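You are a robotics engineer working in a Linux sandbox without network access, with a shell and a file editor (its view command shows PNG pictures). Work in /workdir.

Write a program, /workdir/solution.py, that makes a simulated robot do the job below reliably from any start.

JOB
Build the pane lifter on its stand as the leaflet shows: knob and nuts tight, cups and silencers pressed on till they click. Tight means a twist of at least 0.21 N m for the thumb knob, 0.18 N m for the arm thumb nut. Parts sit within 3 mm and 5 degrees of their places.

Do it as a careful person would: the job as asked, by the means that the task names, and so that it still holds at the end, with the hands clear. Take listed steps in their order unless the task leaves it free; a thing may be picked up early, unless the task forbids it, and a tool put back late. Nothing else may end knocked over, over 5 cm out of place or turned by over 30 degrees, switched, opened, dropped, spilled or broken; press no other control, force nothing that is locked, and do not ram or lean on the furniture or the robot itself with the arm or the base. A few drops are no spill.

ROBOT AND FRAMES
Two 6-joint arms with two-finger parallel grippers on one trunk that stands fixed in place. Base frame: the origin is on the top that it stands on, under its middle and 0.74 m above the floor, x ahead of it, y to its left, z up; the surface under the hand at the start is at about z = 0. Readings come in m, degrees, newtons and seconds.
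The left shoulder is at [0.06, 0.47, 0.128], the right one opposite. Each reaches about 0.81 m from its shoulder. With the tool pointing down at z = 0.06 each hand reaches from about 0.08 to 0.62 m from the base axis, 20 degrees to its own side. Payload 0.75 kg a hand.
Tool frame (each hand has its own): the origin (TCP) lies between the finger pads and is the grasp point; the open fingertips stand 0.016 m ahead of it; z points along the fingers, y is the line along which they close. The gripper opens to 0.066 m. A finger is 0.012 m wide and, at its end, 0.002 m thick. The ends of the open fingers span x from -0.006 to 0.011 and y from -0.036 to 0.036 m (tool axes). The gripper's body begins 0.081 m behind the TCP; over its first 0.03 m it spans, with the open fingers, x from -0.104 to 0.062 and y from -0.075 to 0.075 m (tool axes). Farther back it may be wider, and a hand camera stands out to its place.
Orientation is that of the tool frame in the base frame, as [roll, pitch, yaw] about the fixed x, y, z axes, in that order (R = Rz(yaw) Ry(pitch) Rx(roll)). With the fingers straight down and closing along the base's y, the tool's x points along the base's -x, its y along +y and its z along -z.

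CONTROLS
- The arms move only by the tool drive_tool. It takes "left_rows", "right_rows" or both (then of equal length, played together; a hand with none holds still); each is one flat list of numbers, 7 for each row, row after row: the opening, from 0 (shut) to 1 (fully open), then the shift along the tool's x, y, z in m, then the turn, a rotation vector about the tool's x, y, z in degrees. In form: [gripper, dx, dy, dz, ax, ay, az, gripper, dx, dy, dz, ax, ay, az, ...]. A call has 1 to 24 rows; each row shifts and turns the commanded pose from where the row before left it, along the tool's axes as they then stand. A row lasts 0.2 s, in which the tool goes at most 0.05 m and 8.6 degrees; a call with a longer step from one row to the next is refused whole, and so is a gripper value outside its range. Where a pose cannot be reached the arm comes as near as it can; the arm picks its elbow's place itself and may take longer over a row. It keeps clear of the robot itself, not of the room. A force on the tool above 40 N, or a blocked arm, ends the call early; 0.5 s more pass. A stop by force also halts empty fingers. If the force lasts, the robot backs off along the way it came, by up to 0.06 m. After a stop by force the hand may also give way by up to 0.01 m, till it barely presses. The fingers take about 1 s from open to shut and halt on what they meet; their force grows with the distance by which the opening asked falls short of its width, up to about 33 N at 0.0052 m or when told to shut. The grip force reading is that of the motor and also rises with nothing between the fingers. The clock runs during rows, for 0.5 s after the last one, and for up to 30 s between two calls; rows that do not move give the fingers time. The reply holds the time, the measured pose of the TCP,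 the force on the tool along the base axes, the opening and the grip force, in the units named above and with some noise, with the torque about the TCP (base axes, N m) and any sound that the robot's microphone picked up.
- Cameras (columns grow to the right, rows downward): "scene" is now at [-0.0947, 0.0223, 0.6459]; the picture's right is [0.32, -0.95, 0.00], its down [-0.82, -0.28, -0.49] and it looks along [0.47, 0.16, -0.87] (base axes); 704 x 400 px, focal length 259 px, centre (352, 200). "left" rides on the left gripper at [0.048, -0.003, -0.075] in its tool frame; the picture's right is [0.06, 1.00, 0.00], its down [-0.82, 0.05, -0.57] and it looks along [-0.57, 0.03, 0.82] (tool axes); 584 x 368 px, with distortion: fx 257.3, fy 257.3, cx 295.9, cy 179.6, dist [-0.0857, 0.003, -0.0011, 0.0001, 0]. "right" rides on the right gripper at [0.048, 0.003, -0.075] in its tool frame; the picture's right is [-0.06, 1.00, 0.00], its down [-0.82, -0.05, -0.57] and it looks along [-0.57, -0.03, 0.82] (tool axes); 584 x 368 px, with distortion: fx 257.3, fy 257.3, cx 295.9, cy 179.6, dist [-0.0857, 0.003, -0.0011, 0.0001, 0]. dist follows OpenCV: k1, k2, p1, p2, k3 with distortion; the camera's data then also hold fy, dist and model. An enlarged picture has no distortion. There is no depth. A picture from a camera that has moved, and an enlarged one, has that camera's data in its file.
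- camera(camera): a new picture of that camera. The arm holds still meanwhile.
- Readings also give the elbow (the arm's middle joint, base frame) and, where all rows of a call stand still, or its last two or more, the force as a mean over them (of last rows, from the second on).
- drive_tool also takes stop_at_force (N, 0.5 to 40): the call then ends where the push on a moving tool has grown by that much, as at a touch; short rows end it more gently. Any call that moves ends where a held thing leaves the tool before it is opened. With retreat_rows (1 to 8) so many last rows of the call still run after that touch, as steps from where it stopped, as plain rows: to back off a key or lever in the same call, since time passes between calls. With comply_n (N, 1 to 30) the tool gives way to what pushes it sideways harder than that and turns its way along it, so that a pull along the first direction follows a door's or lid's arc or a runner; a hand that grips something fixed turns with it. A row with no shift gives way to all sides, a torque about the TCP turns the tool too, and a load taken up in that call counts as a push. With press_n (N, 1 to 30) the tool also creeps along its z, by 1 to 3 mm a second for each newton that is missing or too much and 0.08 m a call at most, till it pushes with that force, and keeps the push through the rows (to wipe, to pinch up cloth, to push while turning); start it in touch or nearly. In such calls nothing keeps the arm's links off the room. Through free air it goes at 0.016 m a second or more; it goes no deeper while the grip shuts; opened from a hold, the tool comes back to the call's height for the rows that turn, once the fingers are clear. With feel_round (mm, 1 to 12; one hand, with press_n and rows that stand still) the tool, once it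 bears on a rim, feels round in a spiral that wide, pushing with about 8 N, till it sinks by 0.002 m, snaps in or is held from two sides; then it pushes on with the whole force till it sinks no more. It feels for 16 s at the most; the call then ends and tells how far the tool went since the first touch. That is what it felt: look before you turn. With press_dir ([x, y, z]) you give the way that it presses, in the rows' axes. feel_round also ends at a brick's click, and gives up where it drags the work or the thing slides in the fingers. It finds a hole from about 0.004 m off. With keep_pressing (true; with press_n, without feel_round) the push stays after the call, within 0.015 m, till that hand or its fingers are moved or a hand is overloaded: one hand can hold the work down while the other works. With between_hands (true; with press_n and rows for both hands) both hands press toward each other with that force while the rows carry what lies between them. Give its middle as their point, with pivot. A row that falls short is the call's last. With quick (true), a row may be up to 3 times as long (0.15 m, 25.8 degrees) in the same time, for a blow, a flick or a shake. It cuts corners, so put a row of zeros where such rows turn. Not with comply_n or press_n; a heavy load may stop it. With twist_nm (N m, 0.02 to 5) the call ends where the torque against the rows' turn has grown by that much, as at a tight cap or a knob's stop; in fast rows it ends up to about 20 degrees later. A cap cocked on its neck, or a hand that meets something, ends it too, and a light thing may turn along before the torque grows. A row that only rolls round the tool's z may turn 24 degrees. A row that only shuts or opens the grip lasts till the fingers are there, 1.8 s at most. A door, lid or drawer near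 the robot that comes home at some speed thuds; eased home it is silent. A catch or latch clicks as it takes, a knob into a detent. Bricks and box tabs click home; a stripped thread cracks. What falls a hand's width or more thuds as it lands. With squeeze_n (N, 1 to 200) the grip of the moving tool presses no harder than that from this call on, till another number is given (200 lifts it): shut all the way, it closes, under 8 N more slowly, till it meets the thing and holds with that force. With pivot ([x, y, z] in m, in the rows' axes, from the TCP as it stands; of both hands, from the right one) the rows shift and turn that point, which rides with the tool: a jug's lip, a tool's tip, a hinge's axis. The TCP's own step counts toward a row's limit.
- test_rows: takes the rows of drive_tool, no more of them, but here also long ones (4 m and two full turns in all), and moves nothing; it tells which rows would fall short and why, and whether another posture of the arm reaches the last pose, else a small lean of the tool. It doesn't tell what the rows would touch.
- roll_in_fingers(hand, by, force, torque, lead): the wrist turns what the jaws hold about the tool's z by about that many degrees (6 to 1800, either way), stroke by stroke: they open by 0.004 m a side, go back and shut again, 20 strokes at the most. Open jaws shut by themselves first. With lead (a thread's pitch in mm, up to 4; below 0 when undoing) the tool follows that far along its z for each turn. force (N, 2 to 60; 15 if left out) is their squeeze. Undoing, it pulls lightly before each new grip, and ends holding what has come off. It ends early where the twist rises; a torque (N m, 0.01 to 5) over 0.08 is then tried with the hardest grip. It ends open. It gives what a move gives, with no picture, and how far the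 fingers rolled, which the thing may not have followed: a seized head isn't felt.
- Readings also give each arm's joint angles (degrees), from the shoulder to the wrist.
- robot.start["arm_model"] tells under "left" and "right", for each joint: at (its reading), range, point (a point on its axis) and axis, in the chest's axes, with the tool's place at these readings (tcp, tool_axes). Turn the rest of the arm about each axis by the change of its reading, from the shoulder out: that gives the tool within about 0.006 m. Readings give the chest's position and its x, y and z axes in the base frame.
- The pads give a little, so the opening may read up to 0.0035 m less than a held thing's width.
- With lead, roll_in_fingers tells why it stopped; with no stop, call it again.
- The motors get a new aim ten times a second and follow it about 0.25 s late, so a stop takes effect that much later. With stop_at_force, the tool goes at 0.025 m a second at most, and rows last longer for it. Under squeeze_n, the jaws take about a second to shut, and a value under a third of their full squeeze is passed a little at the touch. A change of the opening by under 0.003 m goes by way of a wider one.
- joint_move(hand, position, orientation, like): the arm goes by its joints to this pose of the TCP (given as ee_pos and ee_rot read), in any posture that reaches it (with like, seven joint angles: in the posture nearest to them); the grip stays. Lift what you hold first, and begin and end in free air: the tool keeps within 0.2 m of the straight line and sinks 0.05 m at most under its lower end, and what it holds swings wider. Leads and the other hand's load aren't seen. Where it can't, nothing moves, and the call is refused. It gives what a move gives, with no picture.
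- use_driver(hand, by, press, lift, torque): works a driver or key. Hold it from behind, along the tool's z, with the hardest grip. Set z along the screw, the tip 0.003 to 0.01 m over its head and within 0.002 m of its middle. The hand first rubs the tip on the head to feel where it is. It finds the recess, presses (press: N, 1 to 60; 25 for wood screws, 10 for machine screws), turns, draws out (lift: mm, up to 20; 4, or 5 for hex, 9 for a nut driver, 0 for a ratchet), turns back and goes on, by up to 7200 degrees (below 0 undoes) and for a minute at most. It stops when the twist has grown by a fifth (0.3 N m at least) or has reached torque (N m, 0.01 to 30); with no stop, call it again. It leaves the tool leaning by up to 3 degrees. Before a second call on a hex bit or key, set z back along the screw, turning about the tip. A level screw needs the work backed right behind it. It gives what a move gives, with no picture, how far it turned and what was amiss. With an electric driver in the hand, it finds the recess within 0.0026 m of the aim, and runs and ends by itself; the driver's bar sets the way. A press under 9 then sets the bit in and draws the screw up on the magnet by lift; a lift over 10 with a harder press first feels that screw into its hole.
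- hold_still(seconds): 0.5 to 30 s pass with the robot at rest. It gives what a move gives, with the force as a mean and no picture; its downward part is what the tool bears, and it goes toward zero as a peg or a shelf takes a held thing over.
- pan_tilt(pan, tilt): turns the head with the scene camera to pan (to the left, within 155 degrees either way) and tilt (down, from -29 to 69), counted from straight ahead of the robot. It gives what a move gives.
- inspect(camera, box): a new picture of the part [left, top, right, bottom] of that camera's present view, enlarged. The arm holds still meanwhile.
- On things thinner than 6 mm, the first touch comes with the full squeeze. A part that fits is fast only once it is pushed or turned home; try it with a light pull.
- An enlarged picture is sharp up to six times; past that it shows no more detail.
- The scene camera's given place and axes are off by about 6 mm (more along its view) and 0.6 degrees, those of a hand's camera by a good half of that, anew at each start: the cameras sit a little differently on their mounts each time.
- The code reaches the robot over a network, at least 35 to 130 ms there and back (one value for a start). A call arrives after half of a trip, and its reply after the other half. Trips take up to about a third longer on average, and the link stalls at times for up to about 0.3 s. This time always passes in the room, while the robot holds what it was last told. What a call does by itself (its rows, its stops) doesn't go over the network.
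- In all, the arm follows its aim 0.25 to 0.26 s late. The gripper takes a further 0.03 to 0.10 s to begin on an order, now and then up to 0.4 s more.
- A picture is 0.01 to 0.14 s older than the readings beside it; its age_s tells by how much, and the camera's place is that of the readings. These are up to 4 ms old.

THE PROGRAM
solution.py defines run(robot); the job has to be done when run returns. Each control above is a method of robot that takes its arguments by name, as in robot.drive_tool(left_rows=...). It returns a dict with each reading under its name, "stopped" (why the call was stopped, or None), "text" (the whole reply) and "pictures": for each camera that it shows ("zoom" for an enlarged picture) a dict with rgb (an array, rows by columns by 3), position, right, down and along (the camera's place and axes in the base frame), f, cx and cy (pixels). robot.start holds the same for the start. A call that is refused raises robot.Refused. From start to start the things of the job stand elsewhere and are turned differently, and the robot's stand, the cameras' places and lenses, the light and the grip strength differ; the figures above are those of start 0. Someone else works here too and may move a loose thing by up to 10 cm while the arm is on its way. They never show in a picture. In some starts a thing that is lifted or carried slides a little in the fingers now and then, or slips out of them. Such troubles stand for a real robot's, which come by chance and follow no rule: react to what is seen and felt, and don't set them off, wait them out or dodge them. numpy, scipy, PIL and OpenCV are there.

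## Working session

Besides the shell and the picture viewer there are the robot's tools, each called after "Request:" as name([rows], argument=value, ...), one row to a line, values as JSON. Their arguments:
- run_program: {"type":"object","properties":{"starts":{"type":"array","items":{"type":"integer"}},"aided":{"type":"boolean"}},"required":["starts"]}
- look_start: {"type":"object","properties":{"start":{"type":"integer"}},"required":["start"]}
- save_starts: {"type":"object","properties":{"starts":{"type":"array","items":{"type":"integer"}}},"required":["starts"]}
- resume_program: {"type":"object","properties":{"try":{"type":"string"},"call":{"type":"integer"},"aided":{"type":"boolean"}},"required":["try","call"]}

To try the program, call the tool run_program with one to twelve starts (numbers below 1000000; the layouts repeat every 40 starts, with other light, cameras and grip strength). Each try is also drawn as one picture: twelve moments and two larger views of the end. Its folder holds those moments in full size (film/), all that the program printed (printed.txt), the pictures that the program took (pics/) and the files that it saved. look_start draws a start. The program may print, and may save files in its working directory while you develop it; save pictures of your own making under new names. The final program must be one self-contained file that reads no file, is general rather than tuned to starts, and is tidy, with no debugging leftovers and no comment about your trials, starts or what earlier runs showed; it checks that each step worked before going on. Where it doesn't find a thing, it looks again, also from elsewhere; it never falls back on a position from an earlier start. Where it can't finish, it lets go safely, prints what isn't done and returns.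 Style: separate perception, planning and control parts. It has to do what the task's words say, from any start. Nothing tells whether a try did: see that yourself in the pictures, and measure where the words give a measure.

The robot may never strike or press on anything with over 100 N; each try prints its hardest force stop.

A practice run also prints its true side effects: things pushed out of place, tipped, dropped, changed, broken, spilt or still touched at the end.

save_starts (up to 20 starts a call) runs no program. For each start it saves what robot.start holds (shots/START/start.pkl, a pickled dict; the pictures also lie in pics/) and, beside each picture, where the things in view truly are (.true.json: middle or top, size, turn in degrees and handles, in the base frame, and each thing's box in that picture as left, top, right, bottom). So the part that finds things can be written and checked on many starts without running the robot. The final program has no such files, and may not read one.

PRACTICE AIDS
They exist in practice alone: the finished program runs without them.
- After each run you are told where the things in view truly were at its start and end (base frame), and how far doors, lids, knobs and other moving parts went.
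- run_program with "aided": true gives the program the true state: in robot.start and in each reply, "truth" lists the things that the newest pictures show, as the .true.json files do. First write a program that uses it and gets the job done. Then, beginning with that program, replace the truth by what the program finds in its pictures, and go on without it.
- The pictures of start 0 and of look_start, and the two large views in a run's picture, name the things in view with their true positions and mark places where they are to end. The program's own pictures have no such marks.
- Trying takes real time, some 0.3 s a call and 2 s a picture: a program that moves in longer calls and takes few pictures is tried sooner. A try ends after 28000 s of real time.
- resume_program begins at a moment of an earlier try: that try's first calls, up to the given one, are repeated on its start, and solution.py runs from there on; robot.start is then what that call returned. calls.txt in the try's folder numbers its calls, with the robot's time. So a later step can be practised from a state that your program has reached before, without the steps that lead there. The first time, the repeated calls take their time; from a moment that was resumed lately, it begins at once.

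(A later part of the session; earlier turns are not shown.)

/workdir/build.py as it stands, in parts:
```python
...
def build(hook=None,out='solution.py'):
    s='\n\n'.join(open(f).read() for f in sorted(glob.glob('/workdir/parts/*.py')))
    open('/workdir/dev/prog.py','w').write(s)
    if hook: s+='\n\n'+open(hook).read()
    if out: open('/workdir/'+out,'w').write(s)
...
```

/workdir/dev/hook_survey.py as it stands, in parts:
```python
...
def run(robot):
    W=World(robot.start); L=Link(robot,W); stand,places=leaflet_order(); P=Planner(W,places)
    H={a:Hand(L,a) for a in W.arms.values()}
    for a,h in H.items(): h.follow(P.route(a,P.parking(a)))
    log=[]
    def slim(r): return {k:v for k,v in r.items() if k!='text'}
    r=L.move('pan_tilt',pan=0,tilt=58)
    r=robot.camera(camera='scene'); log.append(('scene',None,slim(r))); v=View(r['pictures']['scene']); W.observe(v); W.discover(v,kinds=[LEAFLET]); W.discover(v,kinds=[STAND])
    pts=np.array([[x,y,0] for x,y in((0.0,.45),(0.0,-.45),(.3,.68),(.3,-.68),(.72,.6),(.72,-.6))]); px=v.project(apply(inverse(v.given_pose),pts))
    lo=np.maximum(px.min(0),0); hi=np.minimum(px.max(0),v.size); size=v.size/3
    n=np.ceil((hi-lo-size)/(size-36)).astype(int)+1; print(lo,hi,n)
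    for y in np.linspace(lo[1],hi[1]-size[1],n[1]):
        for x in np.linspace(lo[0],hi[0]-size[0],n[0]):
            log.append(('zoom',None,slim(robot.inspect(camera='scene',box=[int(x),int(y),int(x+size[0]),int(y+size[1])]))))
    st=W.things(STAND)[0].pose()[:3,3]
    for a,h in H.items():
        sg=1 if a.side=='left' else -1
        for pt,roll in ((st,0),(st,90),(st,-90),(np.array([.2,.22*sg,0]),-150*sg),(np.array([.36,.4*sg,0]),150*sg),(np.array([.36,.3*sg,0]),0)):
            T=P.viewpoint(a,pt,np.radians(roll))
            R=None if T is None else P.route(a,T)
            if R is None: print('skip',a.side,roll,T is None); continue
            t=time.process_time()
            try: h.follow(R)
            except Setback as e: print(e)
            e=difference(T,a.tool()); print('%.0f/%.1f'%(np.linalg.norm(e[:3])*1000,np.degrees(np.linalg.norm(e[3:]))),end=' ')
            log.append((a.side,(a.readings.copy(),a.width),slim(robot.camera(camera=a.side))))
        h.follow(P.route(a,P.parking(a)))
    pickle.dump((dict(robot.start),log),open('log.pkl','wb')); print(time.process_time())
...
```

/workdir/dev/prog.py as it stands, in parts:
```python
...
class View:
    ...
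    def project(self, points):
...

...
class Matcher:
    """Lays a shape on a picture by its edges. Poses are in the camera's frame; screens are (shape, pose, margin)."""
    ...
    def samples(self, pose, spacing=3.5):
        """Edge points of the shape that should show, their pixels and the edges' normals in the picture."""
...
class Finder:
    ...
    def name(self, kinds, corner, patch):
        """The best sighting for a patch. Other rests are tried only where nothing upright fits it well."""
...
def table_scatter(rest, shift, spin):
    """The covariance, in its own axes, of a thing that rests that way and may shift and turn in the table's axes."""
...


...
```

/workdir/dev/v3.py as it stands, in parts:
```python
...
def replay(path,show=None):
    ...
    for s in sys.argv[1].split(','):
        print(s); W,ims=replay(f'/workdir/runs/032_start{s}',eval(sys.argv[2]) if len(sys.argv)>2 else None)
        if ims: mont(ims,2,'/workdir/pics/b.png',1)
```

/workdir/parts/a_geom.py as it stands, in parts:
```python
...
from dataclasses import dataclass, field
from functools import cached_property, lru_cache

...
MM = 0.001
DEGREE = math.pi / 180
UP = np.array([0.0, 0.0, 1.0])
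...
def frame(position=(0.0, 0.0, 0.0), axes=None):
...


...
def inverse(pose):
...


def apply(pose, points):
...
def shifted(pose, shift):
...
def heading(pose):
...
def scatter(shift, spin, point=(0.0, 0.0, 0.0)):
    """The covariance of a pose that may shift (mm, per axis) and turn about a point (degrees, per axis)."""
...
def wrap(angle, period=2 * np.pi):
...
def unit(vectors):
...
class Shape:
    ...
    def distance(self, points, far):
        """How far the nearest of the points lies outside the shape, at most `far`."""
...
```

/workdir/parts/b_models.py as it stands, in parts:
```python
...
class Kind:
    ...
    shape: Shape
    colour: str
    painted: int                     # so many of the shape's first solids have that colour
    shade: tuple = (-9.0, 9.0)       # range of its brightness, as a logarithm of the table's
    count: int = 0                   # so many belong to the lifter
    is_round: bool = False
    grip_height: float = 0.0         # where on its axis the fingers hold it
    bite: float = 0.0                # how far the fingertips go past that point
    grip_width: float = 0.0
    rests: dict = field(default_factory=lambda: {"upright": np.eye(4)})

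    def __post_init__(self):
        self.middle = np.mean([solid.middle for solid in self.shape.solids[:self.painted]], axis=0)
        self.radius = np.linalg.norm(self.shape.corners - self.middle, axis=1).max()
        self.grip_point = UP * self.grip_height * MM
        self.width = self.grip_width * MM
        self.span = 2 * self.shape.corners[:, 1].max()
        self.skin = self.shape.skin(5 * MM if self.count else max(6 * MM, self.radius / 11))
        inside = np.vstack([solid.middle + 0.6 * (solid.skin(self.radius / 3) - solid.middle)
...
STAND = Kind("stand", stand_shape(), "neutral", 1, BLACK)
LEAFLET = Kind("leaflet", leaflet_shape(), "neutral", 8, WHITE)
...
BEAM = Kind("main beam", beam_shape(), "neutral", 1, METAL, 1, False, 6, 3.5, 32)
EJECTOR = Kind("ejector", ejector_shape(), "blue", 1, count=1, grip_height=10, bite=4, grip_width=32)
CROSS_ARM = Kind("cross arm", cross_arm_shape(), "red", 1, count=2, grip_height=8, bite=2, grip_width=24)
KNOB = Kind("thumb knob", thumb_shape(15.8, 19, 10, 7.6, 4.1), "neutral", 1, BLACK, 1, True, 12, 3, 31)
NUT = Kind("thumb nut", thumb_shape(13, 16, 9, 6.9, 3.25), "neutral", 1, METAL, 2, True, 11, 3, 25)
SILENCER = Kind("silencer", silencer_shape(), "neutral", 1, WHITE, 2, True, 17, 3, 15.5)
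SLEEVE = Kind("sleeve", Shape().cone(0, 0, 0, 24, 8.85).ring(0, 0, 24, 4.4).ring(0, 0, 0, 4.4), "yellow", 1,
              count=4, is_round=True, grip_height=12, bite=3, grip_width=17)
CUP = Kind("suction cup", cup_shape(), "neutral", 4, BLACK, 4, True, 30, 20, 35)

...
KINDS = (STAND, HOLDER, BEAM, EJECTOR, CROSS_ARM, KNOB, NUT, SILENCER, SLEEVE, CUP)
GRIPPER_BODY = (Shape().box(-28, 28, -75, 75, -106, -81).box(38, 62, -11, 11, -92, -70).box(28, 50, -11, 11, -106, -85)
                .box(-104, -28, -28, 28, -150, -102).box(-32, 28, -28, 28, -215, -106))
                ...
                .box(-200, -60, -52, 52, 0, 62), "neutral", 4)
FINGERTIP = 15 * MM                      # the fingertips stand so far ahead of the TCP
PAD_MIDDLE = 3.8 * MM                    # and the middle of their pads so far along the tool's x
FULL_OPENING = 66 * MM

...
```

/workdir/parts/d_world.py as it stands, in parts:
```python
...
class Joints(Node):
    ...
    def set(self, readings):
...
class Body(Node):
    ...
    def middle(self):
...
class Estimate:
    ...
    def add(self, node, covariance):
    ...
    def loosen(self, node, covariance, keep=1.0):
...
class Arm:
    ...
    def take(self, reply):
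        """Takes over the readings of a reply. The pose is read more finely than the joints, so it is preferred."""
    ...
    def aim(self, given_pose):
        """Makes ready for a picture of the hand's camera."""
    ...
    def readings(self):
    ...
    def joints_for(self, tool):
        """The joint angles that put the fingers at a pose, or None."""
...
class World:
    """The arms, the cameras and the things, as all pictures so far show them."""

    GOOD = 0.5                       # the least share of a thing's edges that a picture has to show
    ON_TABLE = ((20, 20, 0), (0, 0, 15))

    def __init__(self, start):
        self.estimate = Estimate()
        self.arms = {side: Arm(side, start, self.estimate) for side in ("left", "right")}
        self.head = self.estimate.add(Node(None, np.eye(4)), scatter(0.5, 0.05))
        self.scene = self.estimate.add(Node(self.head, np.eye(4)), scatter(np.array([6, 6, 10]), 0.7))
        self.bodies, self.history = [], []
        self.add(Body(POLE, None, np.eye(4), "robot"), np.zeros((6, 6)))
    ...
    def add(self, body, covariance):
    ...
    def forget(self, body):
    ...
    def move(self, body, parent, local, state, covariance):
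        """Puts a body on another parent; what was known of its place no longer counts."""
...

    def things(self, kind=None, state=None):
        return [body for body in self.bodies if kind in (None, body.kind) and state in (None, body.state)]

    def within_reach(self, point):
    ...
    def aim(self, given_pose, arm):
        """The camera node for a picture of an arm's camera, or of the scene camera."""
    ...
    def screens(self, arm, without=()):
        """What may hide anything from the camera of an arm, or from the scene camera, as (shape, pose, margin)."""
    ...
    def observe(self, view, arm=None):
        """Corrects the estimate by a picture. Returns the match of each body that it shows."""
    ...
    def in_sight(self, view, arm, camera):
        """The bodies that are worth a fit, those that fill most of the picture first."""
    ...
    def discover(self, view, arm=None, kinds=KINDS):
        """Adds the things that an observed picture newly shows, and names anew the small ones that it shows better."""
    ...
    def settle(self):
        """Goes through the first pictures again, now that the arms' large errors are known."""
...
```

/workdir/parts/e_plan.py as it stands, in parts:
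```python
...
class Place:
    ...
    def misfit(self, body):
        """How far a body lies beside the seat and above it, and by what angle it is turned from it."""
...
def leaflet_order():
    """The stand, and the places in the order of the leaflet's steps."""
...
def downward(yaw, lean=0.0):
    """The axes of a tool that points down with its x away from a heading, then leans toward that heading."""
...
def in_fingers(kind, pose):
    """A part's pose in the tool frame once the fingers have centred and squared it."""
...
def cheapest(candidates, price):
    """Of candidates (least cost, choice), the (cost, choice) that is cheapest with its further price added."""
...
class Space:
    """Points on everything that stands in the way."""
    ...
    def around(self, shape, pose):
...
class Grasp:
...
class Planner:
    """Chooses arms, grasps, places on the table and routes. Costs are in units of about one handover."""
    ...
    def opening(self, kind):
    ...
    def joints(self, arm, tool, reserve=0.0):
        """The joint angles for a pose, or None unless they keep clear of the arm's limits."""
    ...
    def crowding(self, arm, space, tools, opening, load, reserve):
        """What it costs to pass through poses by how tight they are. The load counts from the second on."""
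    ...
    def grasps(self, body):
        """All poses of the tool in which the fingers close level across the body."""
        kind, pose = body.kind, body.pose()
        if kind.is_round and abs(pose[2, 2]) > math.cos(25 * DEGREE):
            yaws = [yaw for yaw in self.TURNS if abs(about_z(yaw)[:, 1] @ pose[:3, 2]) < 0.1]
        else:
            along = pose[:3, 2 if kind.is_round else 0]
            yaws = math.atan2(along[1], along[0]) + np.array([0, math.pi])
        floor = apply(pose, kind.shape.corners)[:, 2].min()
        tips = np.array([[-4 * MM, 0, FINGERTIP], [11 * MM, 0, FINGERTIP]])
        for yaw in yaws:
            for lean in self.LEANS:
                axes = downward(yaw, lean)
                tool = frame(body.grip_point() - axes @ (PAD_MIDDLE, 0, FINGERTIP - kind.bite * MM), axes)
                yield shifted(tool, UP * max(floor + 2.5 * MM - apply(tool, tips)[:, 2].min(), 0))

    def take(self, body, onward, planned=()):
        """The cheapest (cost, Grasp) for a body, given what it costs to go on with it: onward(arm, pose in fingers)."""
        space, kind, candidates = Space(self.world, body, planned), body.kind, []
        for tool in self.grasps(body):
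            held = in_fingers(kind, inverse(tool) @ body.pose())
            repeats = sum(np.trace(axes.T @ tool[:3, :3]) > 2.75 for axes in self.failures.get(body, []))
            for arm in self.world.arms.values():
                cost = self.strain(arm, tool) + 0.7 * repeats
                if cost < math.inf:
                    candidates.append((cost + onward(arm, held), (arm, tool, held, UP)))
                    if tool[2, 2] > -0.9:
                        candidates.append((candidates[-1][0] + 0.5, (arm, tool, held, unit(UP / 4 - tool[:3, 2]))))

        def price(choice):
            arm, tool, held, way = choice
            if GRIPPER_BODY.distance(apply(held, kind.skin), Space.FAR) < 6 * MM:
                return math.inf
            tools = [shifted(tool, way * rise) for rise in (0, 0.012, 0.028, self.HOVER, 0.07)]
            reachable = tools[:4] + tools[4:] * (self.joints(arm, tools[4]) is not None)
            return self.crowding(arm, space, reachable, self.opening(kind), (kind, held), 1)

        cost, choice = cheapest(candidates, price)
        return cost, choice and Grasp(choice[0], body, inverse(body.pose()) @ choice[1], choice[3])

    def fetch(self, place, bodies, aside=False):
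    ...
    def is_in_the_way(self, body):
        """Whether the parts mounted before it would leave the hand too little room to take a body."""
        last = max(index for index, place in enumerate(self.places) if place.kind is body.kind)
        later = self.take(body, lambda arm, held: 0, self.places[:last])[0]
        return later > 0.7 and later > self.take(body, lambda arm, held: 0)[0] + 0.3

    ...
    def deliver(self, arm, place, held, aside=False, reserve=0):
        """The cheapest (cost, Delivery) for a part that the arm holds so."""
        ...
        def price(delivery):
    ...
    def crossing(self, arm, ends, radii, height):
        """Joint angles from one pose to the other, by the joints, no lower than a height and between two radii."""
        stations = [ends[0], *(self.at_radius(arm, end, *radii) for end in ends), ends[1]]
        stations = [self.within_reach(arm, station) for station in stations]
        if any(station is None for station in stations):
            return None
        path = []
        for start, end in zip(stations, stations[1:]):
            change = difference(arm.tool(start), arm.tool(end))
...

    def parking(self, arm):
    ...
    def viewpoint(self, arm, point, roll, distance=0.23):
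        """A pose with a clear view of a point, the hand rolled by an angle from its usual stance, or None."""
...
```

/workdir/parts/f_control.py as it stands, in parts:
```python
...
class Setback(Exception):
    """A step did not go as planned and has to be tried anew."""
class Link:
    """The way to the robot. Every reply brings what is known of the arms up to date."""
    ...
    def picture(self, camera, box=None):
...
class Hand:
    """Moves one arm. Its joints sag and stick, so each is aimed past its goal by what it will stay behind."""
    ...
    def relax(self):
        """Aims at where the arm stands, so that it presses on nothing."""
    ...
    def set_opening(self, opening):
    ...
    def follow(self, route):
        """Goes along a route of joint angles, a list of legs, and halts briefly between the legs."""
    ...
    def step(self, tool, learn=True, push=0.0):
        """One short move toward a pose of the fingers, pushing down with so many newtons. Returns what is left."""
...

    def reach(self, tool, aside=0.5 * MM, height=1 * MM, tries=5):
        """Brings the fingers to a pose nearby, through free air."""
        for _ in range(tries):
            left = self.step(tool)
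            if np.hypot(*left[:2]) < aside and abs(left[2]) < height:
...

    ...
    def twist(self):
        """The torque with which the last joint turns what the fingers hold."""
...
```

```bash
cd /workdir && cat > parts/g_job.py <<'E'
# ======================================================================================
# The job
# ======================================================================================

class Unfinished(Exception):
    """The job cannot be brought to its end."""


class Scout:
    """Moves the arms through free air and takes the pictures that the world model needs."""

    TABLE = np.array([(0, 0.45, 0), (0, -0.45, 0), (0.3, 0.68, 0), (0.3, -0.68, 0), (0.72, 0.6, 0), (0.72, -0.6, 0)])

    def __init__(self, robot, world, planner):
        self.world, self.planner, self.link = world, planner, Link(robot, world)
        self.hands = {arm: Hand(self.link, arm) for arm in world.arms.values()}
        self.parked = set()

    def travel(self, arm, goal):
        route = self.planner.route(arm, goal)
        if route is None:
            raise Setback(f"the {arm.side} arm has no clear route")
        self.parked.discard(arm)
        self.hands[arm].follow(route)

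    def park(self, but=None):
        for arm in self.hands:
            if arm is not but and arm not in self.parked:
                self.travel(arm, self.planner.parking(arm))
                self.parked.add(arm)

    def go(self, arm, goal):
        """Takes one arm to a pose, with the other out of its way."""
        self.park(but=arm)
        self.travel(arm, goal)

    def look(self, arm, around=False):
        """Takes a picture with the hand's camera and returns the known things in it; `around` also seeks new ones."""
        view = self.link.picture(arm.side)
        found = self.world.observe(view, arm)
        if around:
            self.world.discover(view, arm)
        return found

    def visit(self, arm, point, roll=0.0, distance=0.23):
        """Looks at a point from above, if the arm can get there."""
        goal = self.planner.viewpoint(arm, point, roll * DEGREE, distance)
        if goal is None:
            return {}
        try:
            self.hands[arm].opening = FULL_OPENING
            self.go(arm, goal)
        except Setback as setback:
            print(f"No view from there: {setback}")
            return {}
        return self.look(arm, around=True)

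    def nearest_arm(self, point):
        return min(self.hands, key=lambda arm: np.linalg.norm(point - arm.linkage.shoulder))

    def scan(self, pan=0, tilt=58):
        """Looks over the table with the scene camera, at the whole and then at enlarged tiles."""
        self.park()
        self.link.move("pan_tilt", pan=pan, tilt=tilt)
        whole = self.link.picture("scene")
        self.world.observe(whole)
        for kinds in ([LEAFLET], [STAND], [BEAM, EJECTOR, CROSS_ARM]):
            self.world.discover(whole, kinds=kinds)
        corners = whole.project(apply(inverse(whole.given_pose), self.TABLE))
        size, low, high = whole.size / 3, np.maximum(corners.min(0), 0), np.minimum(corners.max(0), whole.size)
        columns, rows = np.ceil((high - low - size) / (size - 0.13 * whole.focal)).astype(int) + 1
        for top in np.linspace(low[1], high[1] - size[1], rows):
            for left in np.linspace(low[0], high[0] - size[0], columns):
                tile = self.link.picture("scene", (left, top, left + size[0], top + size[1]))
                self.world.observe(tile)
                self.world.discover(tile)

    def calibrate(self, stand):
        """Learns each arm's errors from views of the stand and the table in several postures."""
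        for arm in sorted(self.hands, key=lambda arm: arm.linkage.shoulder[1]):
            side = np.sign(arm.linkage.shoulder[1])
            for roll in (0, 90 * side, -90 * side):
                self.visit(arm, stand.middle(), roll)
            self.visit(arm, np.array([0.2, 0.24 * side, 0]), -150 * side)
            self.visit(arm, np.array([0.4, 0.36 * side, 0]))
        self.world.settle()

    def search(self, is_found):
        """Looks in ever more ways until the test holds."""
        stands = [stand.pose() for stand in self.world.things(STAND)]
        points = [apply(pose, (x, y, 0)) for pose in stands for x in (0.09, -0.09) for y in (0.09, -0.09)]
        points += [np.array([x, y, 0]) for y in (-0.5, -0.25, 0, 0.25, 0.5) for x in (0.15, 0.35, 0.55)]
        looks = [partial(self.scan, 0, 58), partial(self.scan, 30, 50), partial(self.scan, -30, 50)]
        looks += [partial(self.visit, self.nearest_arm(point), point, roll) for roll in (0, 160) for point in points]
        for look in looks:
            if is_found():
                return True
            look()
        return is_found()


class Job:
    """Fills the places in the leaflet's order, and tries each step anew after a setback."""

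    ACTIONS = 24                     # the most picks and deliveries for one place
    OFFSETS = np.array([(0, 0), (0, 0), (8, 0), (-4, 7), (-4, -7), (-12, 0), (6, 11), (6, -11)]) * 0.1 * MM
    GRIPPED = (np.array([0.8, 0.3, 0.8]), np.array([0.8, 3, 0.4]))
    CARRIED = (np.array([1.5, 0.1, 1.5]), np.array([0.3, 3, 0.1]))
    NUDGED = (np.array([0.3, 0.3, 0.1]), np.array([0.15, 0.15, 0.3]))

    def __init__(self, robot):
        self.world = World(robot.start)
        self.stand, self.places = leaflet_order()
        self.planner = Planner(self.world, self.places)
        self.scout = Scout(robot, self.world, self.planner)
        self.hands, self.sounds = self.scout.hands, self.scout.link.sounds

    def work(self):
        if not self.scout.search(lambda: self.world.things(STAND)):
            raise Unfinished("the stand was not found")
        self.stand.body = self.world.things(STAND)[0]
        self.scout.calibrate(self.stand.body)
        self.scout.search(lambda: all(len(self.world.things(kind)) >= kind.count for kind in KINDS))
        self.clear_site()
        for place in self.places:
            self.fill(place)

    def finish(self):
        """Lets go of whatever is held, takes the hands away and tells what is not done."""
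        for arm in self.hands:
            for _ in range(3):
                if arm.held:
                    self.attempt(self.bring, arm, self.first_place(arm.held.kind), True)
        for _ in range(3):
            self.attempt(self.scout.park)
        missing = [place.name for place in self.places if place.body is None]
        print("Not done: " + ", ".join(missing) if missing else "The pane lifter is built.")

    def first_place(self, kind):
        return min((place for place in self.places if place.kind is kind), key=lambda place: place.body is not None)

    def holder(self):
        return next((arm for arm in self.hands if arm.held), None)

    def attempt(self, action, *arguments):
        try:
            action(*arguments)
        except Setback as setback:
            print(f"Setback: {setback}")
            self.recover()

    def recover(self):
        """Notes what a hand has lost, opens it and lifts it clear."""
        for arm, hand in self.hands.items():
            if arm in self.scout.parked:
                continue
            if arm.held and arm.width < arm.held.kind.width * 0.6:
                self.world.forget(arm.held)
            try:
                hand.relax()
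                if arm.held is None and hand.opening == 0:
                    hand.set_opening(arm.width + self.planner.GAP)
                self.rise(arm, max(0.11 - arm.tool()[2, 3], 0.03))
                self.scout.look(arm, around=True)
            except Setback as setback:
                print(f"Setback while backing off: {setback}")

    def clear_site(self):
        """Sets aside the parts that the growing lifter would cover."""
        for body in self.world.things(state="loose"):
            for _ in range(3):
                if self.holder() is None and body in self.world.bodies and self.planner.is_in_the_way(body):
                    self.attempt(self.fetch, self.first_place(body.kind), [body], True)
                if self.holder():
                    self.attempt(self.bring, self.holder(), self.first_place(self.holder().held.kind), True)

    def fill(self, place):
        for _ in range(self.ACTIONS):
            arm = self.holder()
            if arm is not None:
                self.attempt(self.bring, arm, self.first_place(arm.held.kind), arm.held.kind is not place.kind)
            elif self.scout.search(lambda: self.world.things(place.kind, "loose")):
                self.attempt(self.fetch, place, self.world.things(place.kind, "loose"))
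            else:
                raise Unfinished(f"no part was found for the {place.name}")
            if place.body:
                return
        raise Unfinished(f"the {place.name} would not go on")

    # Small moves -----------------------------------------------------------------------

    def rise(self, arm, height, way=UP):
        line = self.planner.line(arm, arm.tool(), shifted(arm.tool(), way * height))
        if any(joints is None for joints in line):
            raise Setback(f"the {arm.side} arm cannot rise")
        self.hands[arm].follow([line])

    def lower(self, arm, tool_at, start, end, gently):
        """Lowers the hand from one height to another, in short steps down to `gently`. Returns where it came to rest."""
        hand, goal, lag = self.hands[arm], start, 0.0
        while goal > end and lag < 2.5 * MM:
            goal = max(goal - (2 * MM if goal > gently or goal < end + 5 * MM else 4 * MM), end)
            lag = -hand.step(tool_at(goal), learn=False)[2]
            if lag > 2.5 * MM and goal > end:
                lag = -hand.step(tool_at(goal), learn=False, push=3)[2]
        return goal + lag

    def let_go(self, arm):
        self.hands[arm].relax()
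        self.hands[arm].set_opening(self.planner.opening(arm.held.kind))

    def check_load(self, arm):
        """Measures how the held part lies in the fingers, where it may have slid."""
        body = arm.held
        for spread in (1, 3):
            if arm.width < body.kind.width * 0.6:
                raise Setback(f"the {body.kind.name} has slipped out of the fingers")
            self.world.estimate.loosen(body, spread ** 2 * scatter(*self.CARRIED, body.kind.grip_point))
            if body in self.scout.look(arm):
                return True
        return False

    # Taking a part ---------------------------------------------------------------------

    def fetch(self, place, bodies, aside=False):
        grasp = self.planner.fetch(place, bodies, aside)
        if grasp is None:
            for body in bodies:
                self.scout.visit(self.scout.nearest_arm(body.middle()), body.middle(), 0, 0.18)
            raise Setback(f"there is no way to take a {place.kind.name}")
        self.pick(grasp)

    def pick(self, grasp):
        arm, body, kind, hand = grasp.arm, grasp.body, grasp.body.kind, self.hands[grasp.arm]

        def tool_at(height):
            return shifted(body.pose() @ grasp.local, grasp.way * height)

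        hand.opening = self.planner.opening(kind)
        self.scout.go(arm, tool_at(self.planner.HOVER))
        self.sight(arm, body)
        if not self.planner.is_clear(grasp):
            self.planner.failures.setdefault(body, []).append(arm.tool()[:3, :3])
            raise Setback(f"the way to the {kind.name} is not clear")
        for height in (28 * MM, 15 * MM, 5 * MM):
            hand.step(tool_at(height))
        self.sight(arm, body)
        hand.reach(tool_at(0), 0.7 * MM, tries=4)
        self.planner.failures.setdefault(body, []).append(arm.tool()[:3, :3])
        hand.relax()
        hand.set_opening(0)
        if abs(arm.width - kind.width) > 2.5 * MM + 0.06 * kind.width:
            self.world.unsettle(body)
            raise Setback(f"the fingers closed to {arm.width / MM:.0f} mm, which is no {kind.name}")
        held = in_fingers(kind, inverse(arm.tool()) @ body.pose())
        self.world.move(body, arm.fingers, held, "held", scatter(*self.GRIPPED, kind.grip_point))
        self.rise(arm, self.planner.HOVER, grasp.way)
        del self.planner.failures[body]

    def sight(self, arm, body):
        """Makes sure by a close look that a loose part is where and what it was taken for."""
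        found = self.scout.look(arm, around=True)
        if body in self.world.bodies and body not in found:
            self.world.unsettle(body)
            found = self.scout.look(arm)
        if body not in found or body not in self.world.bodies:
            if body in self.world.bodies:
                self.world.forget(body)
                self.scout.look(arm, around=True)
            raise Setback(f"the {body.kind.name} is not as it was seen")

    # Bringing it somewhere -------------------------------------------------------------

    def bring(self, arm, place, aside):
        delivery = self.planner.deliver(arm, place, arm.held.local, aside)[1]
        if delivery is None:
            raise Setback(f"there is nowhere to bring the {place.kind.name}")
        if delivery.place:
            self.mount(arm, delivery)
        else:
            self.put_down(arm, delivery)

    def put_down(self, arm, delivery):
        body = arm.held

        def tool_at(height):
            return shifted(delivery.pose @ inverse(body.local), UP * height)

        self.scout.go(arm, tool_at(self.planner.HOVER))
        self.check_load(arm)
        self.scout.look(arm, around=True)
        if Space(self.world).around(body.kind.shape, delivery.pose) < 8 * MM:
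            raise Setback("the chosen spot on the table is taken")
        self.hands[arm].step(tool_at(20 * MM))
        self.hands[arm].reach(tool_at(7 * MM), 1 * MM, tries=2)
        self.lower(arm, tool_at, 7 * MM, -3 * MM, 0)
        self.let_go(arm)
        body.rest, body.detail = delivery.rest, 0.0
        pose = shifted(delivery.pose, (body.pose() - delivery.pose)[:3, 3] * (1, 1, 0))
        self.world.move(body, None, pose, "loose", table_scatter(body.kind.rests[body.rest], (3, 3, 0.3), (0.4, 0.4, 4)))
        self.rise(arm, self.planner.HOVER)
        self.sight(arm, body)

    def mount(self, arm, delivery):
        place, body, hand = delivery.place, arm.held, self.hands[arm]

        def tool_at(height, offset=(0, 0)):
            return shifted(place.seat() @ delivery.spin @ inverse(body.local), (*offset, height))

        for other in self.world.things(state="mounted"):
            self.world.estimate.loosen(other, scatter(*self.NUDGED))
        self.scout.go(arm, tool_at(place.entries[0] + 30 * MM))
        if not self.check_load(arm):
            raise Setback(f"the {body.kind.name} cannot be made out in the fingers")
        hand.step(tool_at(place.entries[0] + 14 * MM))
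        ends = [entry + 3 * MM for entry in place.entries[1:]] + [place.thread - 2 * MM]
        for entry, end in zip(place.entries, ends):
            self.enter(arm, place, tool_at, entry, end)
        if place.clicks:
            self.press(arm, place, tool_at)
        if place.twist:
            self.screw(arm, place)
        else:
            self.let_go(arm)
            self.confirm(arm, place, body)

    def enter(self, arm, place, tool_at, entry, end):
        """Lowers the held part past a height at which it may catch, and tries a little to the side where it does."""
        hand, free = self.hands[arm], entry == place.entries[0]
        enough = max(end + 3.5 * MM, entry - 4 * MM if place.clicks else entry - 8 * MM if place.kind is SLEEVE else 0)
        self.sounds.clear()
        for offset in self.OFFSETS:
            hand.reach(tool_at(entry + 4 * MM, offset), 0.8 * MM, tries=3 if free else 1, learn=free)
            self.world.estimate.loosen(arm.held, scatter(*self.CARRIED, place.kind.grip_point) / 9)
            self.scout.look(arm)
            hand.reach(tool_at(entry + 2.5 * MM, offset), 0.35 * MM, tries=5 if free else 1, learn=free)
            self.lower(arm, partial(tool_at, offset=offset), entry + 2.5 * MM, end, entry - 4 * MM)
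            if place.misfit(arm.held)[1] < enough:
                break
            hand.relax()
        else:
            raise Setback(f"the {place.name} keeps catching")
        if end < place.thread and not self.sounds:
            self.check_load(arm)
            aside, height, angle = place.misfit(arm.held)
            if aside > 2.5 * MM or height > enough + 1 * MM or angle > 10 * DEGREE:
                raise Setback(f"the {place.name} has not gone on straight")

    def press(self, arm, place, tool_at):
        for push in (6, 12, 18, 24):
            if self.sounds:
                return
            self.hands[arm].step(tool_at(-1 * MM), learn=False, push=push)
        if not self.sounds and place.misfit(arm.held)[1] > 1 * MM:
            self.hands[arm].relax()
            raise Setback(f"the {place.name} does not click")

    def screw(self, arm, place):
        """Turns the held part on stroke by stroke, until it is tight and down on its seat."""
        body, hand, stroke = arm.held, self.hands[arm], self.planner.STROKE
        tight = not hand.roll(stroke, twist=0.1) and self.tighten(hand, place)
        self.let_go(arm)
        self.seat(place, body, place.thread - 1 * MM)
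        for _ in range(12):
            if tight:
                break
            hand.roll(-stroke)
            self.regrip(arm, place)
            tight = not hand.roll(stroke, twist=0.1) and self.tighten(hand, place)
            hand.relax()
            hand.set_opening(self.planner.opening(place.kind))
        if not tight:
            self.world.move(body, None, body.pose(), "loose", scatter(2, 2))
            raise Setback(f"the {place.name} does not get tight")
        self.confirm(arm, place, body)

    def regrip(self, arm, place):
        hand, kind = self.hands[arm], place.kind
        axes = downward(heading(arm.tool()) + math.pi)
        point = apply(place.seat(), kind.grip_point) + UP * place.thread / 3
        goal = frame(point - axes @ (kind.pad * MM, 0, FINGERTIP - kind.bite * MM), axes)
        error = goal[:3, 3] - arm.tool()[:3, 3]
        if np.hypot(*error[:2]) > 1.5 * MM or abs(error[2]) > 2.5 * MM:
            hand.reach(goal, 0.8 * MM, 1.5 * MM, tries=3)
            hand.relax()
        hand.set_opening(0)
        if abs(arm.width - kind.width) > 4 * MM:
            raise Setback(f"the {place.name} is not on its stud")

    def tighten(self, hand, place):
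        """Turns on in small steps. True once the twist is well over what is asked, or the fingers slip above it."""
        firm = 0
        for _ in range(25):
            if hand.aim[5] > self.planner.STROKE + 8 * DEGREE:
                break
            hand.roll(hand.aim[5] + 3 * DEGREE)
            firm += hand.twist() > place.twist + 0.05
            if hand.twist() > place.twist + 0.13 or firm > 8:
                return True
        return False

    def seat(self, place, body, height=0.0):
        self.world.move(body, place.base.body, shifted(place.local, UP * height), "mounted",
                        scatter(np.array([1, 1, 1.2]), np.array([1, 1, 1.5])))

    def confirm(self, arm, place, body):
        """Lifts the open hand off a part and sees whether that sits in its place."""
        released = body.pose()
        self.seat(place, body)
        self.rise(arm, self.planner.HOVER)
        if body in self.scout.look(arm):
            aside, height, angle = place.misfit(body)
            if aside < 2.5 * MM and abs(height) < 2 * MM and angle < 4.5 * DEGREE:
                place.body = body
                return
        self.world.move(body, None, released, "loose", scatter(np.array([2, 2, 4]), 4))
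        raise Setback(f"the {place.name} does not sit right")


def run(robot):
    job = Job(robot)
    try:
        job.work()
    except (Unfinished, Setback) as reason:
        print(f"Stopping: {reason}")
    job.finish()
E
python3 - <<'E'
import re
def sub(p,*pairs):
    p='/workdir/parts/'+p; s=open(p).read()
    for a,b in zip(pairs[::2],pairs[1::2]):
        assert a in s,a
        s=s.replace(a,b)
    open(p,'w').write(s)
sub('a_geom.py',"cached_property, lru_cache","cached_property, lru_cache, partial")
sub('b_models.py',"    grip_width: float = 0.0\n","    grip_width: float = 0.0\n    pad: float = 3.5                 # where along the tool's x the pads hold it\n",
"True, 12, 3, 31)","True, 12, 3, 30.5, 1.5)","True, 11, 3, 25)","True, 11, 3, 24.5, 1.5)","True, 30, 20, 35)","True, 30, 20, 34.5)",
'''FINGERTIP = 15 * MM                      # the fingertips stand so far ahead of the TCP
PAD_MIDDLE = 3.8 * MM                    # and the middle of their pads so far along the tool's x
''','''FINGERTIP = 15 * MM                      # the fingertips stand so far ahead of the TCP
''')
sub('e_plan.py',"(PAD_MIDDLE, 0,","(kind.pad * MM, 0,",
'''            arm, tool, held, way = choice
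            if GRIPPER_BODY.distance(apply(held, kind.skin), Space.FAR) < 6 * MM:
                return math.inf
            tools = [shifted(tool, way * rise) for rise in (0, 0.012, 0.028, self.HOVER, 0.07)]
            reachable = tools[:4] + tools[4:] * (self.joints(arm, tools[4]) is not None)
            return self.crowding(arm, space, reachable, self.opening(kind), (kind, held), 1)

        cost, choice = cheapest(candidates, price)
        return cost, choice and Grasp(choice[0], body, inverse(body.pose()) @ choice[1], choice[3])
''','XXX',
'''        def price(choice):
XXX''','''        return cheapest(candidates, lambda grasp: self.tightness(grasp, space, reserve=1))

    def tightness(self, grasp, space, reserve):
        """What a grasp costs by how little room the hand has on its way down and up."""
        kind, tool, held = grasp.body.kind, grasp.body.pose() @ grasp.local, inverse(grasp.local)
        if GRIPPER_BODY.distance(apply(held, kind.skin), Space.FAR) < 6 * MM:
            return math.inf
        tools = [shifted(tool, grasp.way * rise) for rise in (0, 0.012, 0.028, self.HOVER, 0.07)]
        if self.joints(grasp.arm, tools[-1], reserve) is None:
            tools.pop()
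        return self.crowding(grasp.arm, space, tools, self.opening(kind), (kind, held), reserve)

    def is_clear(self, grasp):
        return self.tightness(grasp, Space(self.world, grasp.body), reserve=0) < math.inf
''',
'''            held = in_fingers(kind, inverse(tool) @ body.pose())
''','''            local = inverse(body.pose()) @ tool
            held = in_fingers(kind, inverse(local))
''',
"(arm, tool, held, UP)))","Grasp(arm, body, local, UP)))",
"                        candidates.append((candidates[-1][0] + 0.5, (arm, tool, held, unit(UP / 4 - tool[:3, 2]))))",
"                        slanted = unit(UP / 4 - tool[:3, 2])\n                        candidates.append((candidates[-1][0] + 0.5, Grasp(arm, body, local, slanted)))",
'''        later = self.take(body, lambda arm, held: 0, self.places[:last])[0]
''','''        gaps = [cKDTree(apply(place.seat(), place.kind.skin)).query(apply(body.pose(), body.kind.skin))[0].min()
                for place in self.places[:last] if place.body is None]
        if not 8 * MM < min(gaps, default=1) < 0.13:
            return min(gaps, default=1) <= 8 * MM
        later = self.take(body, lambda arm, held: 0, self.places[:last])[0]
''',
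'''        path = []
        for start, end in zip(stations''','''        path = stations[:1]
        for start, end in zip(stations''')
sub('f_control.py',"tries=5):","tries=5, learn=True):","left = self.step(tool)","left = self.step(tool, learn)",'"""Brings the fingers to a pose nearby, through free air."""','"""Brings the fingers to a pose nearby. It learns from what is left only in free air."""')
sub('d_world.py',"ON_TABLE = ((20, 20, 0), (0, 0, 15))","ON_TABLE = ((60, 60, 0.1), (0.1, 0.1, 15))",
'''    def things(self''','''    def unsettle(self, body):
        """Allows that a loose thing has been pushed a little, or lies askew."""
        self.estimate.loosen(body, scatter(4, 7, body.kind.middle))
        body.detail = 0.0

    def things(self''')
E
cat > dev/hook.py <<'E'
import os, sys, time, pickle, traceback
np.set_printoptions(precision=1, suppress=True, linewidth=250)
_LOG = None; _N = [0, 0]; _JOB = [None]
def _say(*a):
    _LOG.write(f"{_N[1]:.0f}s c{_N[0]} " + " ".join(str(x) for x in a) + "\n"); _LOG.flush()
class _Proxy:
    def __init__(s, robot): s.robot = robot; s.start = robot.start; s.Refused = robot.Refused
    def __getattr__(s, name):
        def call(**k):
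            _N[0] += 1
            r = getattr(s.robot, name)(**k)
            _N[1] = r.get('time', _N[1]); s.last = r
            if r.get('heard'): _say('HEARD', r['heard'])
            if r.get('stopped'): _say('STOP', r['stopped'])
            return r
        return call
def _overlay(W, v, arm, found):
    im = v.rgb.copy(); cam = arm.camera if arm else W.scene; C = inverse(cam.pose())
    for b in W.in_sight(v, arm, cam)[:8]:
        u = Matcher(v, b.kind.shape, W.screens(arm, [b])).samples(C @ b.pose(), 5)[1]
        for x in u: im[int(x[1] + .5), int(x[0] + .5)] = (255, 0, 255) if b in found else (0, 255, 255)
    return im
def _wrap(cls, name, before=None, after=None):
    f = getattr(cls, name)
    def g(self, *a, **k):
        if before: before(self, *a, **k)
        r = f(self, *a, **k)
        if after: after(self, r, *a, **k)
        return r
    setattr(cls, name, g)
def _short(b): return b.kind.name.split()[-1][:3] + {'loose': '', 'held': '*', 'mounted': '^'}.get(b.state, '') if isinstance(b, Body) else 'F'
def _held(arm):
    b = arm.held
    return f"held {apply(b.local, b.kind.grip_point) * 1000} {np.degrees(wrap(math.atan2(b.local[0, 2], b.local[2, 2]) - math.pi)):.1f} rx{np.degrees(b.local[1, 2]):.1f} w{arm.width * 1000:.1f}" if b else ''
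def _obs(W, found, v, arm=None):
    _say(' look', arm.side[0] if arm else 's', ' '.join(f"{_short(b)}{m.quality:.2f}" for b, m in list(found.items())[:7]), _held(arm) if arm else '')
    cv2.imwrite(f'ov/{_N[0]:04d}.jpg', _overlay(W, v, arm, found)[..., ::-1], [cv2.IMWRITE_JPEG_QUALITY, 92])
def _mis(place, body):
    a, h, t = place.misfit(body); return f"aside {a * 1000:.1f} h {h * 1000:.1f} ang {np.degrees(t):.1f}"
_wrap(World, 'observe', after=_obs)
_wrap(World, 'add', after=lambda W, r, b, c: _LOG and b.state != 'robot' and _say(' add', b.kind.name, b.rest, b.middle()[:2] * 1000))
_wrap(World, 'forget', before=lambda W, b: _say(' forget', b.kind.name, b.state, b.middle() * 1000))
_wrap(Job, 'pick', before=lambda J, g: _say('PICK', g.body.kind.name, g.body.rest, g.arm.side, g.body.middle() * 1000, 'lean %.0f' % np.degrees(math.acos(np.clip(-(g.body.pose() @ g.local)[2, 2], -1, 1))), '' if g.way is UP else g.way, 'cpu %.0f' % time.process_time()))
_wrap(Job, 'put_down', before=lambda J, a, d: _say('PUT', d.rest, d.pose[:2, 3] * 1000))
_wrap(Job, 'mount', before=lambda J, a, d: _say('MOUNT', d.place.name, a.side, d.pose[:3, 3] * 1000))
_wrap(Job, 'lower', after=lambda J, r, a, t, s, e, g: _say(' lower %.1f -> %.1f: %.1f' % (s * 1000, e * 1000, r * 1000), ' '.join(_STEPS[-14:]), 'F', _JOB[1].last[a.side + '_ft_force']), before=lambda *a: _STEPS.clear())
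_wrap(Job, 'enter', after=lambda J, r, a, p, t, en, e: _say(' entered', _mis(p, a.held)))
_wrap(Job, 'press', after=lambda J, r, a, p, t: _say(' pressed', _mis(p, a.held), J.sounds))
_wrap(Job, 'tighten', after=lambda J, r, h, p: _say(' tighten', r, ' '.join(_TW)), before=lambda *a: _TW.clear())
_wrap(Job, 'regrip', after=lambda J, r, a, p: _say(' regrip w%.1f' % (a.width * 1000), apply(inverse(a.tool()), apply(p.seat(), p.kind.grip_point)) * 1000))
_wrap(Job, 'confirm', after=lambda J, r, a, p, b: _say('DONE', p.name, _mis(p, b)))
_STEPS = []; _TW = []
_wrap(Hand, 'step', after=lambda H, r, *a, **k: _STEPS.append('%.1f/%.1f' % (np.hypot(*r[:2]) * 1000, -r[2] * 1000)))
_wrap(Hand, 'reach', before=lambda *a, **k: _STEPS.clear(), after=lambda H, r, *a, **k: _say(' reach', ' '.join(_STEPS)))
_wrap(Hand, 'roll', after=lambda H, r, *a, **k: _TW.append('%.0f:%.2f' % (np.degrees(H.arm.readings[5]), H.twist())))
_print = print
def print(*a):
    _say('##', *a); _print(f'{_N[1]:.0f}s c{_N[0]}', *a)
_run = run
def run(robot):
    global _LOG
    os.makedirs('ov', exist_ok=True); _LOG = open('log.txt', 'w'); _JOB.append(_Proxy(robot))
    try: _run(_JOB[1])
    except Exception: print(traceback.format_exc()[-900:])
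    _print('cpu %.0f' % time.process_time())
E
python3 build.py dev/hook.py
cat > dev/plan1.py <<'E'
from v3 import *
for s in sys.argv[1].split(','):
    import io,contextlib
    with contextlib.redirect_stdout(io.StringIO()): W,_=replay(f'/workdir/runs/032_start{s}')
    stand,places=leaflet_order(); stand.body=W.things(STAND)[0]; P=Planner(W,places); t=time.time()
    for a in W.arms.values(): a.joints.set(a.joints_for(P.parking(a)))
    def lean(T): return '%.0f'%np.degrees(math.acos(np.clip(-T[2,2],-1,1)))
    def go(a,T):
        R=P.route(a,T)
        if R is None: print('NOROUTE',end=' '); a.joints.set(P.within_reach(a,T))
        else: a.joints.set(R[-1][-1])
    def do(place,bodies,aside):
        g=P.fetch(place,bodies,aside)
        if g is None: print('NOGRASP',place.name); return False
        a,b=g.arm,g.body; T=b.pose()@g.local; a.width=P.opening(b.kind); go(a,shifted(T,g.way*P.HOVER)); W.move(b,a.fingers,in_fingers(b.kind,inverse(g.local)),'held',scatter(1,1))
        c,d=P.deliver(a,place,b.local,aside)
        if d is None: print('NODELIVERY'); return False
        go(a,shifted(d.pose@inverse(b.local),UP*(place.entries[0]+.03 if d.place else P.HOVER)))
        print(f"{b.kind.name.split()[-1][:3]}:{a.side[0]}{lean(T)}{'' if g.way is UP else '/'}{'' if d.place else '>'+str((d.pose[:2,3]*100).round().astype(int))+d.rest[:2]}({c:.1f})",end=' ')
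        if d.place: W.move(b,place.base.body,place.local,'mounted',scatter(1,1)); place.body=b
        else: W.move(b,None,d.pose,'loose',scatter(1,1)); b.rest=d.rest
        return True
    print(s,stand.pose()[:2,3]*1000)
    for b in W.things(state='loose'):
        if P.is_in_the_way(b): print('ASIDE',end=' '); do([p for p in places if p.kind is b.kind][0],[b],True)
    for p in places:
        for i in range(5):
            if p.body or not W.things(p.kind,'loose') or not do(p,W.things(p.kind,'loose'),False): break
        if not p.body: print('FAIL',p.name)
    print('\n  t',time.time()-t)
E
export OMP_NUM_THREADS=1; python3 dev/plan1.py 0,6,8 > /tmp/a 2>&1 & python3 dev/plan1.py 11,15,18 >/tmp/b 2>&1; wait; cat /tmp/a /tmp/b
```

```text
0 [349.1 127.3]
bea:l0(0.3) eje:l0(0.1) kno:r0>[12  8]up(1.2) kno:l0(0.0) arm:l0(0.3) arm:l15(0.4) nut:r0>[12 -4]up(1.2) nut:l0(-0.1) nut:r0>[12 -4]up(1.2) nut:l0(0.1) sil:l15(0.3) sil:r30(0.5) sle:l0(0.0) sle:l0(0.0) sle:l15(0.2) sle:r15(0.1) cup:r0>[14 -4]up(1.1) cup:l0(0.0) cup:r0>[14 -4]up(1.1) cup:l0(0.0) cup:r30(0.4) FAIL near right cup

  t 88.89519190788269
6 [359.2 126.2]
ASIDE arm:l0>[20 22]up(1.1) ASIDE nut:l0>[ 8 18]up(1.1) bea:l0(0.3) eje:l0(0.1) kno:l0(0.1) arm:l0(0.3) arm:l0(0.3) nut:l0(-0.1) nut:l0(0.0) sil:l0(0.1) sil:l15(0.3) sle:l0(0.0) sle:l15(0.1) sle:l30(0.4) sle:r0(0.1) cup:l30(0.3) cup:r0>[14 -4]up(1.1) cup:l0(0.0) cup:r30(0.4) cup:r0(0.1) 
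  t 79.71638250350952
8 [314.   80.5]
ASIDE cup:l0>[10 10]up(1.1) bea:l0(0.3) eje:l0(0.1) kno:r0>[12 -4]up(1.1) kno:l0(-0.0) arm:l0(0.3) arm:r0(0.3) nut:l0(-0.0) nut:r0(0.0) sil:l30(0.5) sil:r0>[11 -6]ly(2.6) sil:l0>[12 19]ly(2.6) sil:l0>[12 19]ly(2.6) sil:l0>[12 19]ly(2.6) sil:l0>[12 19]ly(2.6) FAIL right silencer
sle:l0(0.0) sle:r0>[12 -4]up(1.1) sle:l0(0.0) sle:r0(0.1) sle:r0(0.0) cup:l0(0.0) cup:l0(0.0) cup:r0(0.1) cup:r0(0.0) 
  t 118.44898867607117
11 [251.4  23.6]
bea:l0(0.3) eje:l0(0.1) kno:r0(-0.0) arm:l0(0.3) NOGRASP right cross arm
FAIL right cross arm
nut:l0(-0.0) nut:r0(-0.1) sil:l15(0.3) sil:r0(0.1) sle:r30(0.5) sle:r30(0.4) sle:r0(0.0) sle:r0(0.0) cup:r30(0.4) cup:r30(0.3) cup:r0(0.0) cup:r0(0.0) 
  t 75.41492676734924
15 [392.   83.9]
bea:l45/>[22 24]up(1.8) bea:l0(0.3) eje:l0(0.1) kno:r0>[22  6]up(1.2) kno:l0(0.0) arm:l0(0.3) arm:l30(0.6) nut:r0>[22  6]up(1.2) nut:l0(-0.1) nut:r0>[ 32 -36]up(1.1) nut:r0>[ 32 -36]up(1.1) nut:r0>[ 32 -36]up(1.1) nut:r0>[ 32 -36]up(1.1) nut:r0>[ 32 -36]up(1.1) FAIL right thumb nut
sil:r0>[22  4]up(1.2) sil:l0(0.1) sil:r15(0.3) sle:l0(0.0) sle:l15(0.1) sle:l30(0.5) sle:r15(0.2) cup:l0(0.0) cup:l0(0.0) cup:r30(0.4) cup:r0(0.0) 
  t 84.55463933944702
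18 [ 414.3 -111.4]
ASIDE arm:l0>[12  4]up(1.1) bea:l0>[20  0]up(1.2) bea:r0(0.3) eje:l15>[20  0]up(1.2) eje:r0(0.1) kno:r0(0.0) arm:r15(0.4) arm:l0>[12  4]up(1.1) arm:r0(0.3) nut:r0>[ 14 -20]up(1.1) nut:r0>[ 14 -20]up(1.1) nut:r0>[ 14 -20]up(1.1) nut:r0>[ 14 -20]up(1.1) nut:r0>[ 14 -20]up(1.1) FAIL left thumb nut
nut:r0(-0.1) sil:r0(0.1) sil:r0(0.1) sle:r30(0.5) sle:r0(0.1) sle:r0(0.0) sle:r0(0.0) cup:r30(0.4) cup:r0(0.0) cup:r15(0.1) cup:r0(0.0) 
  t 125.01426553726196
```

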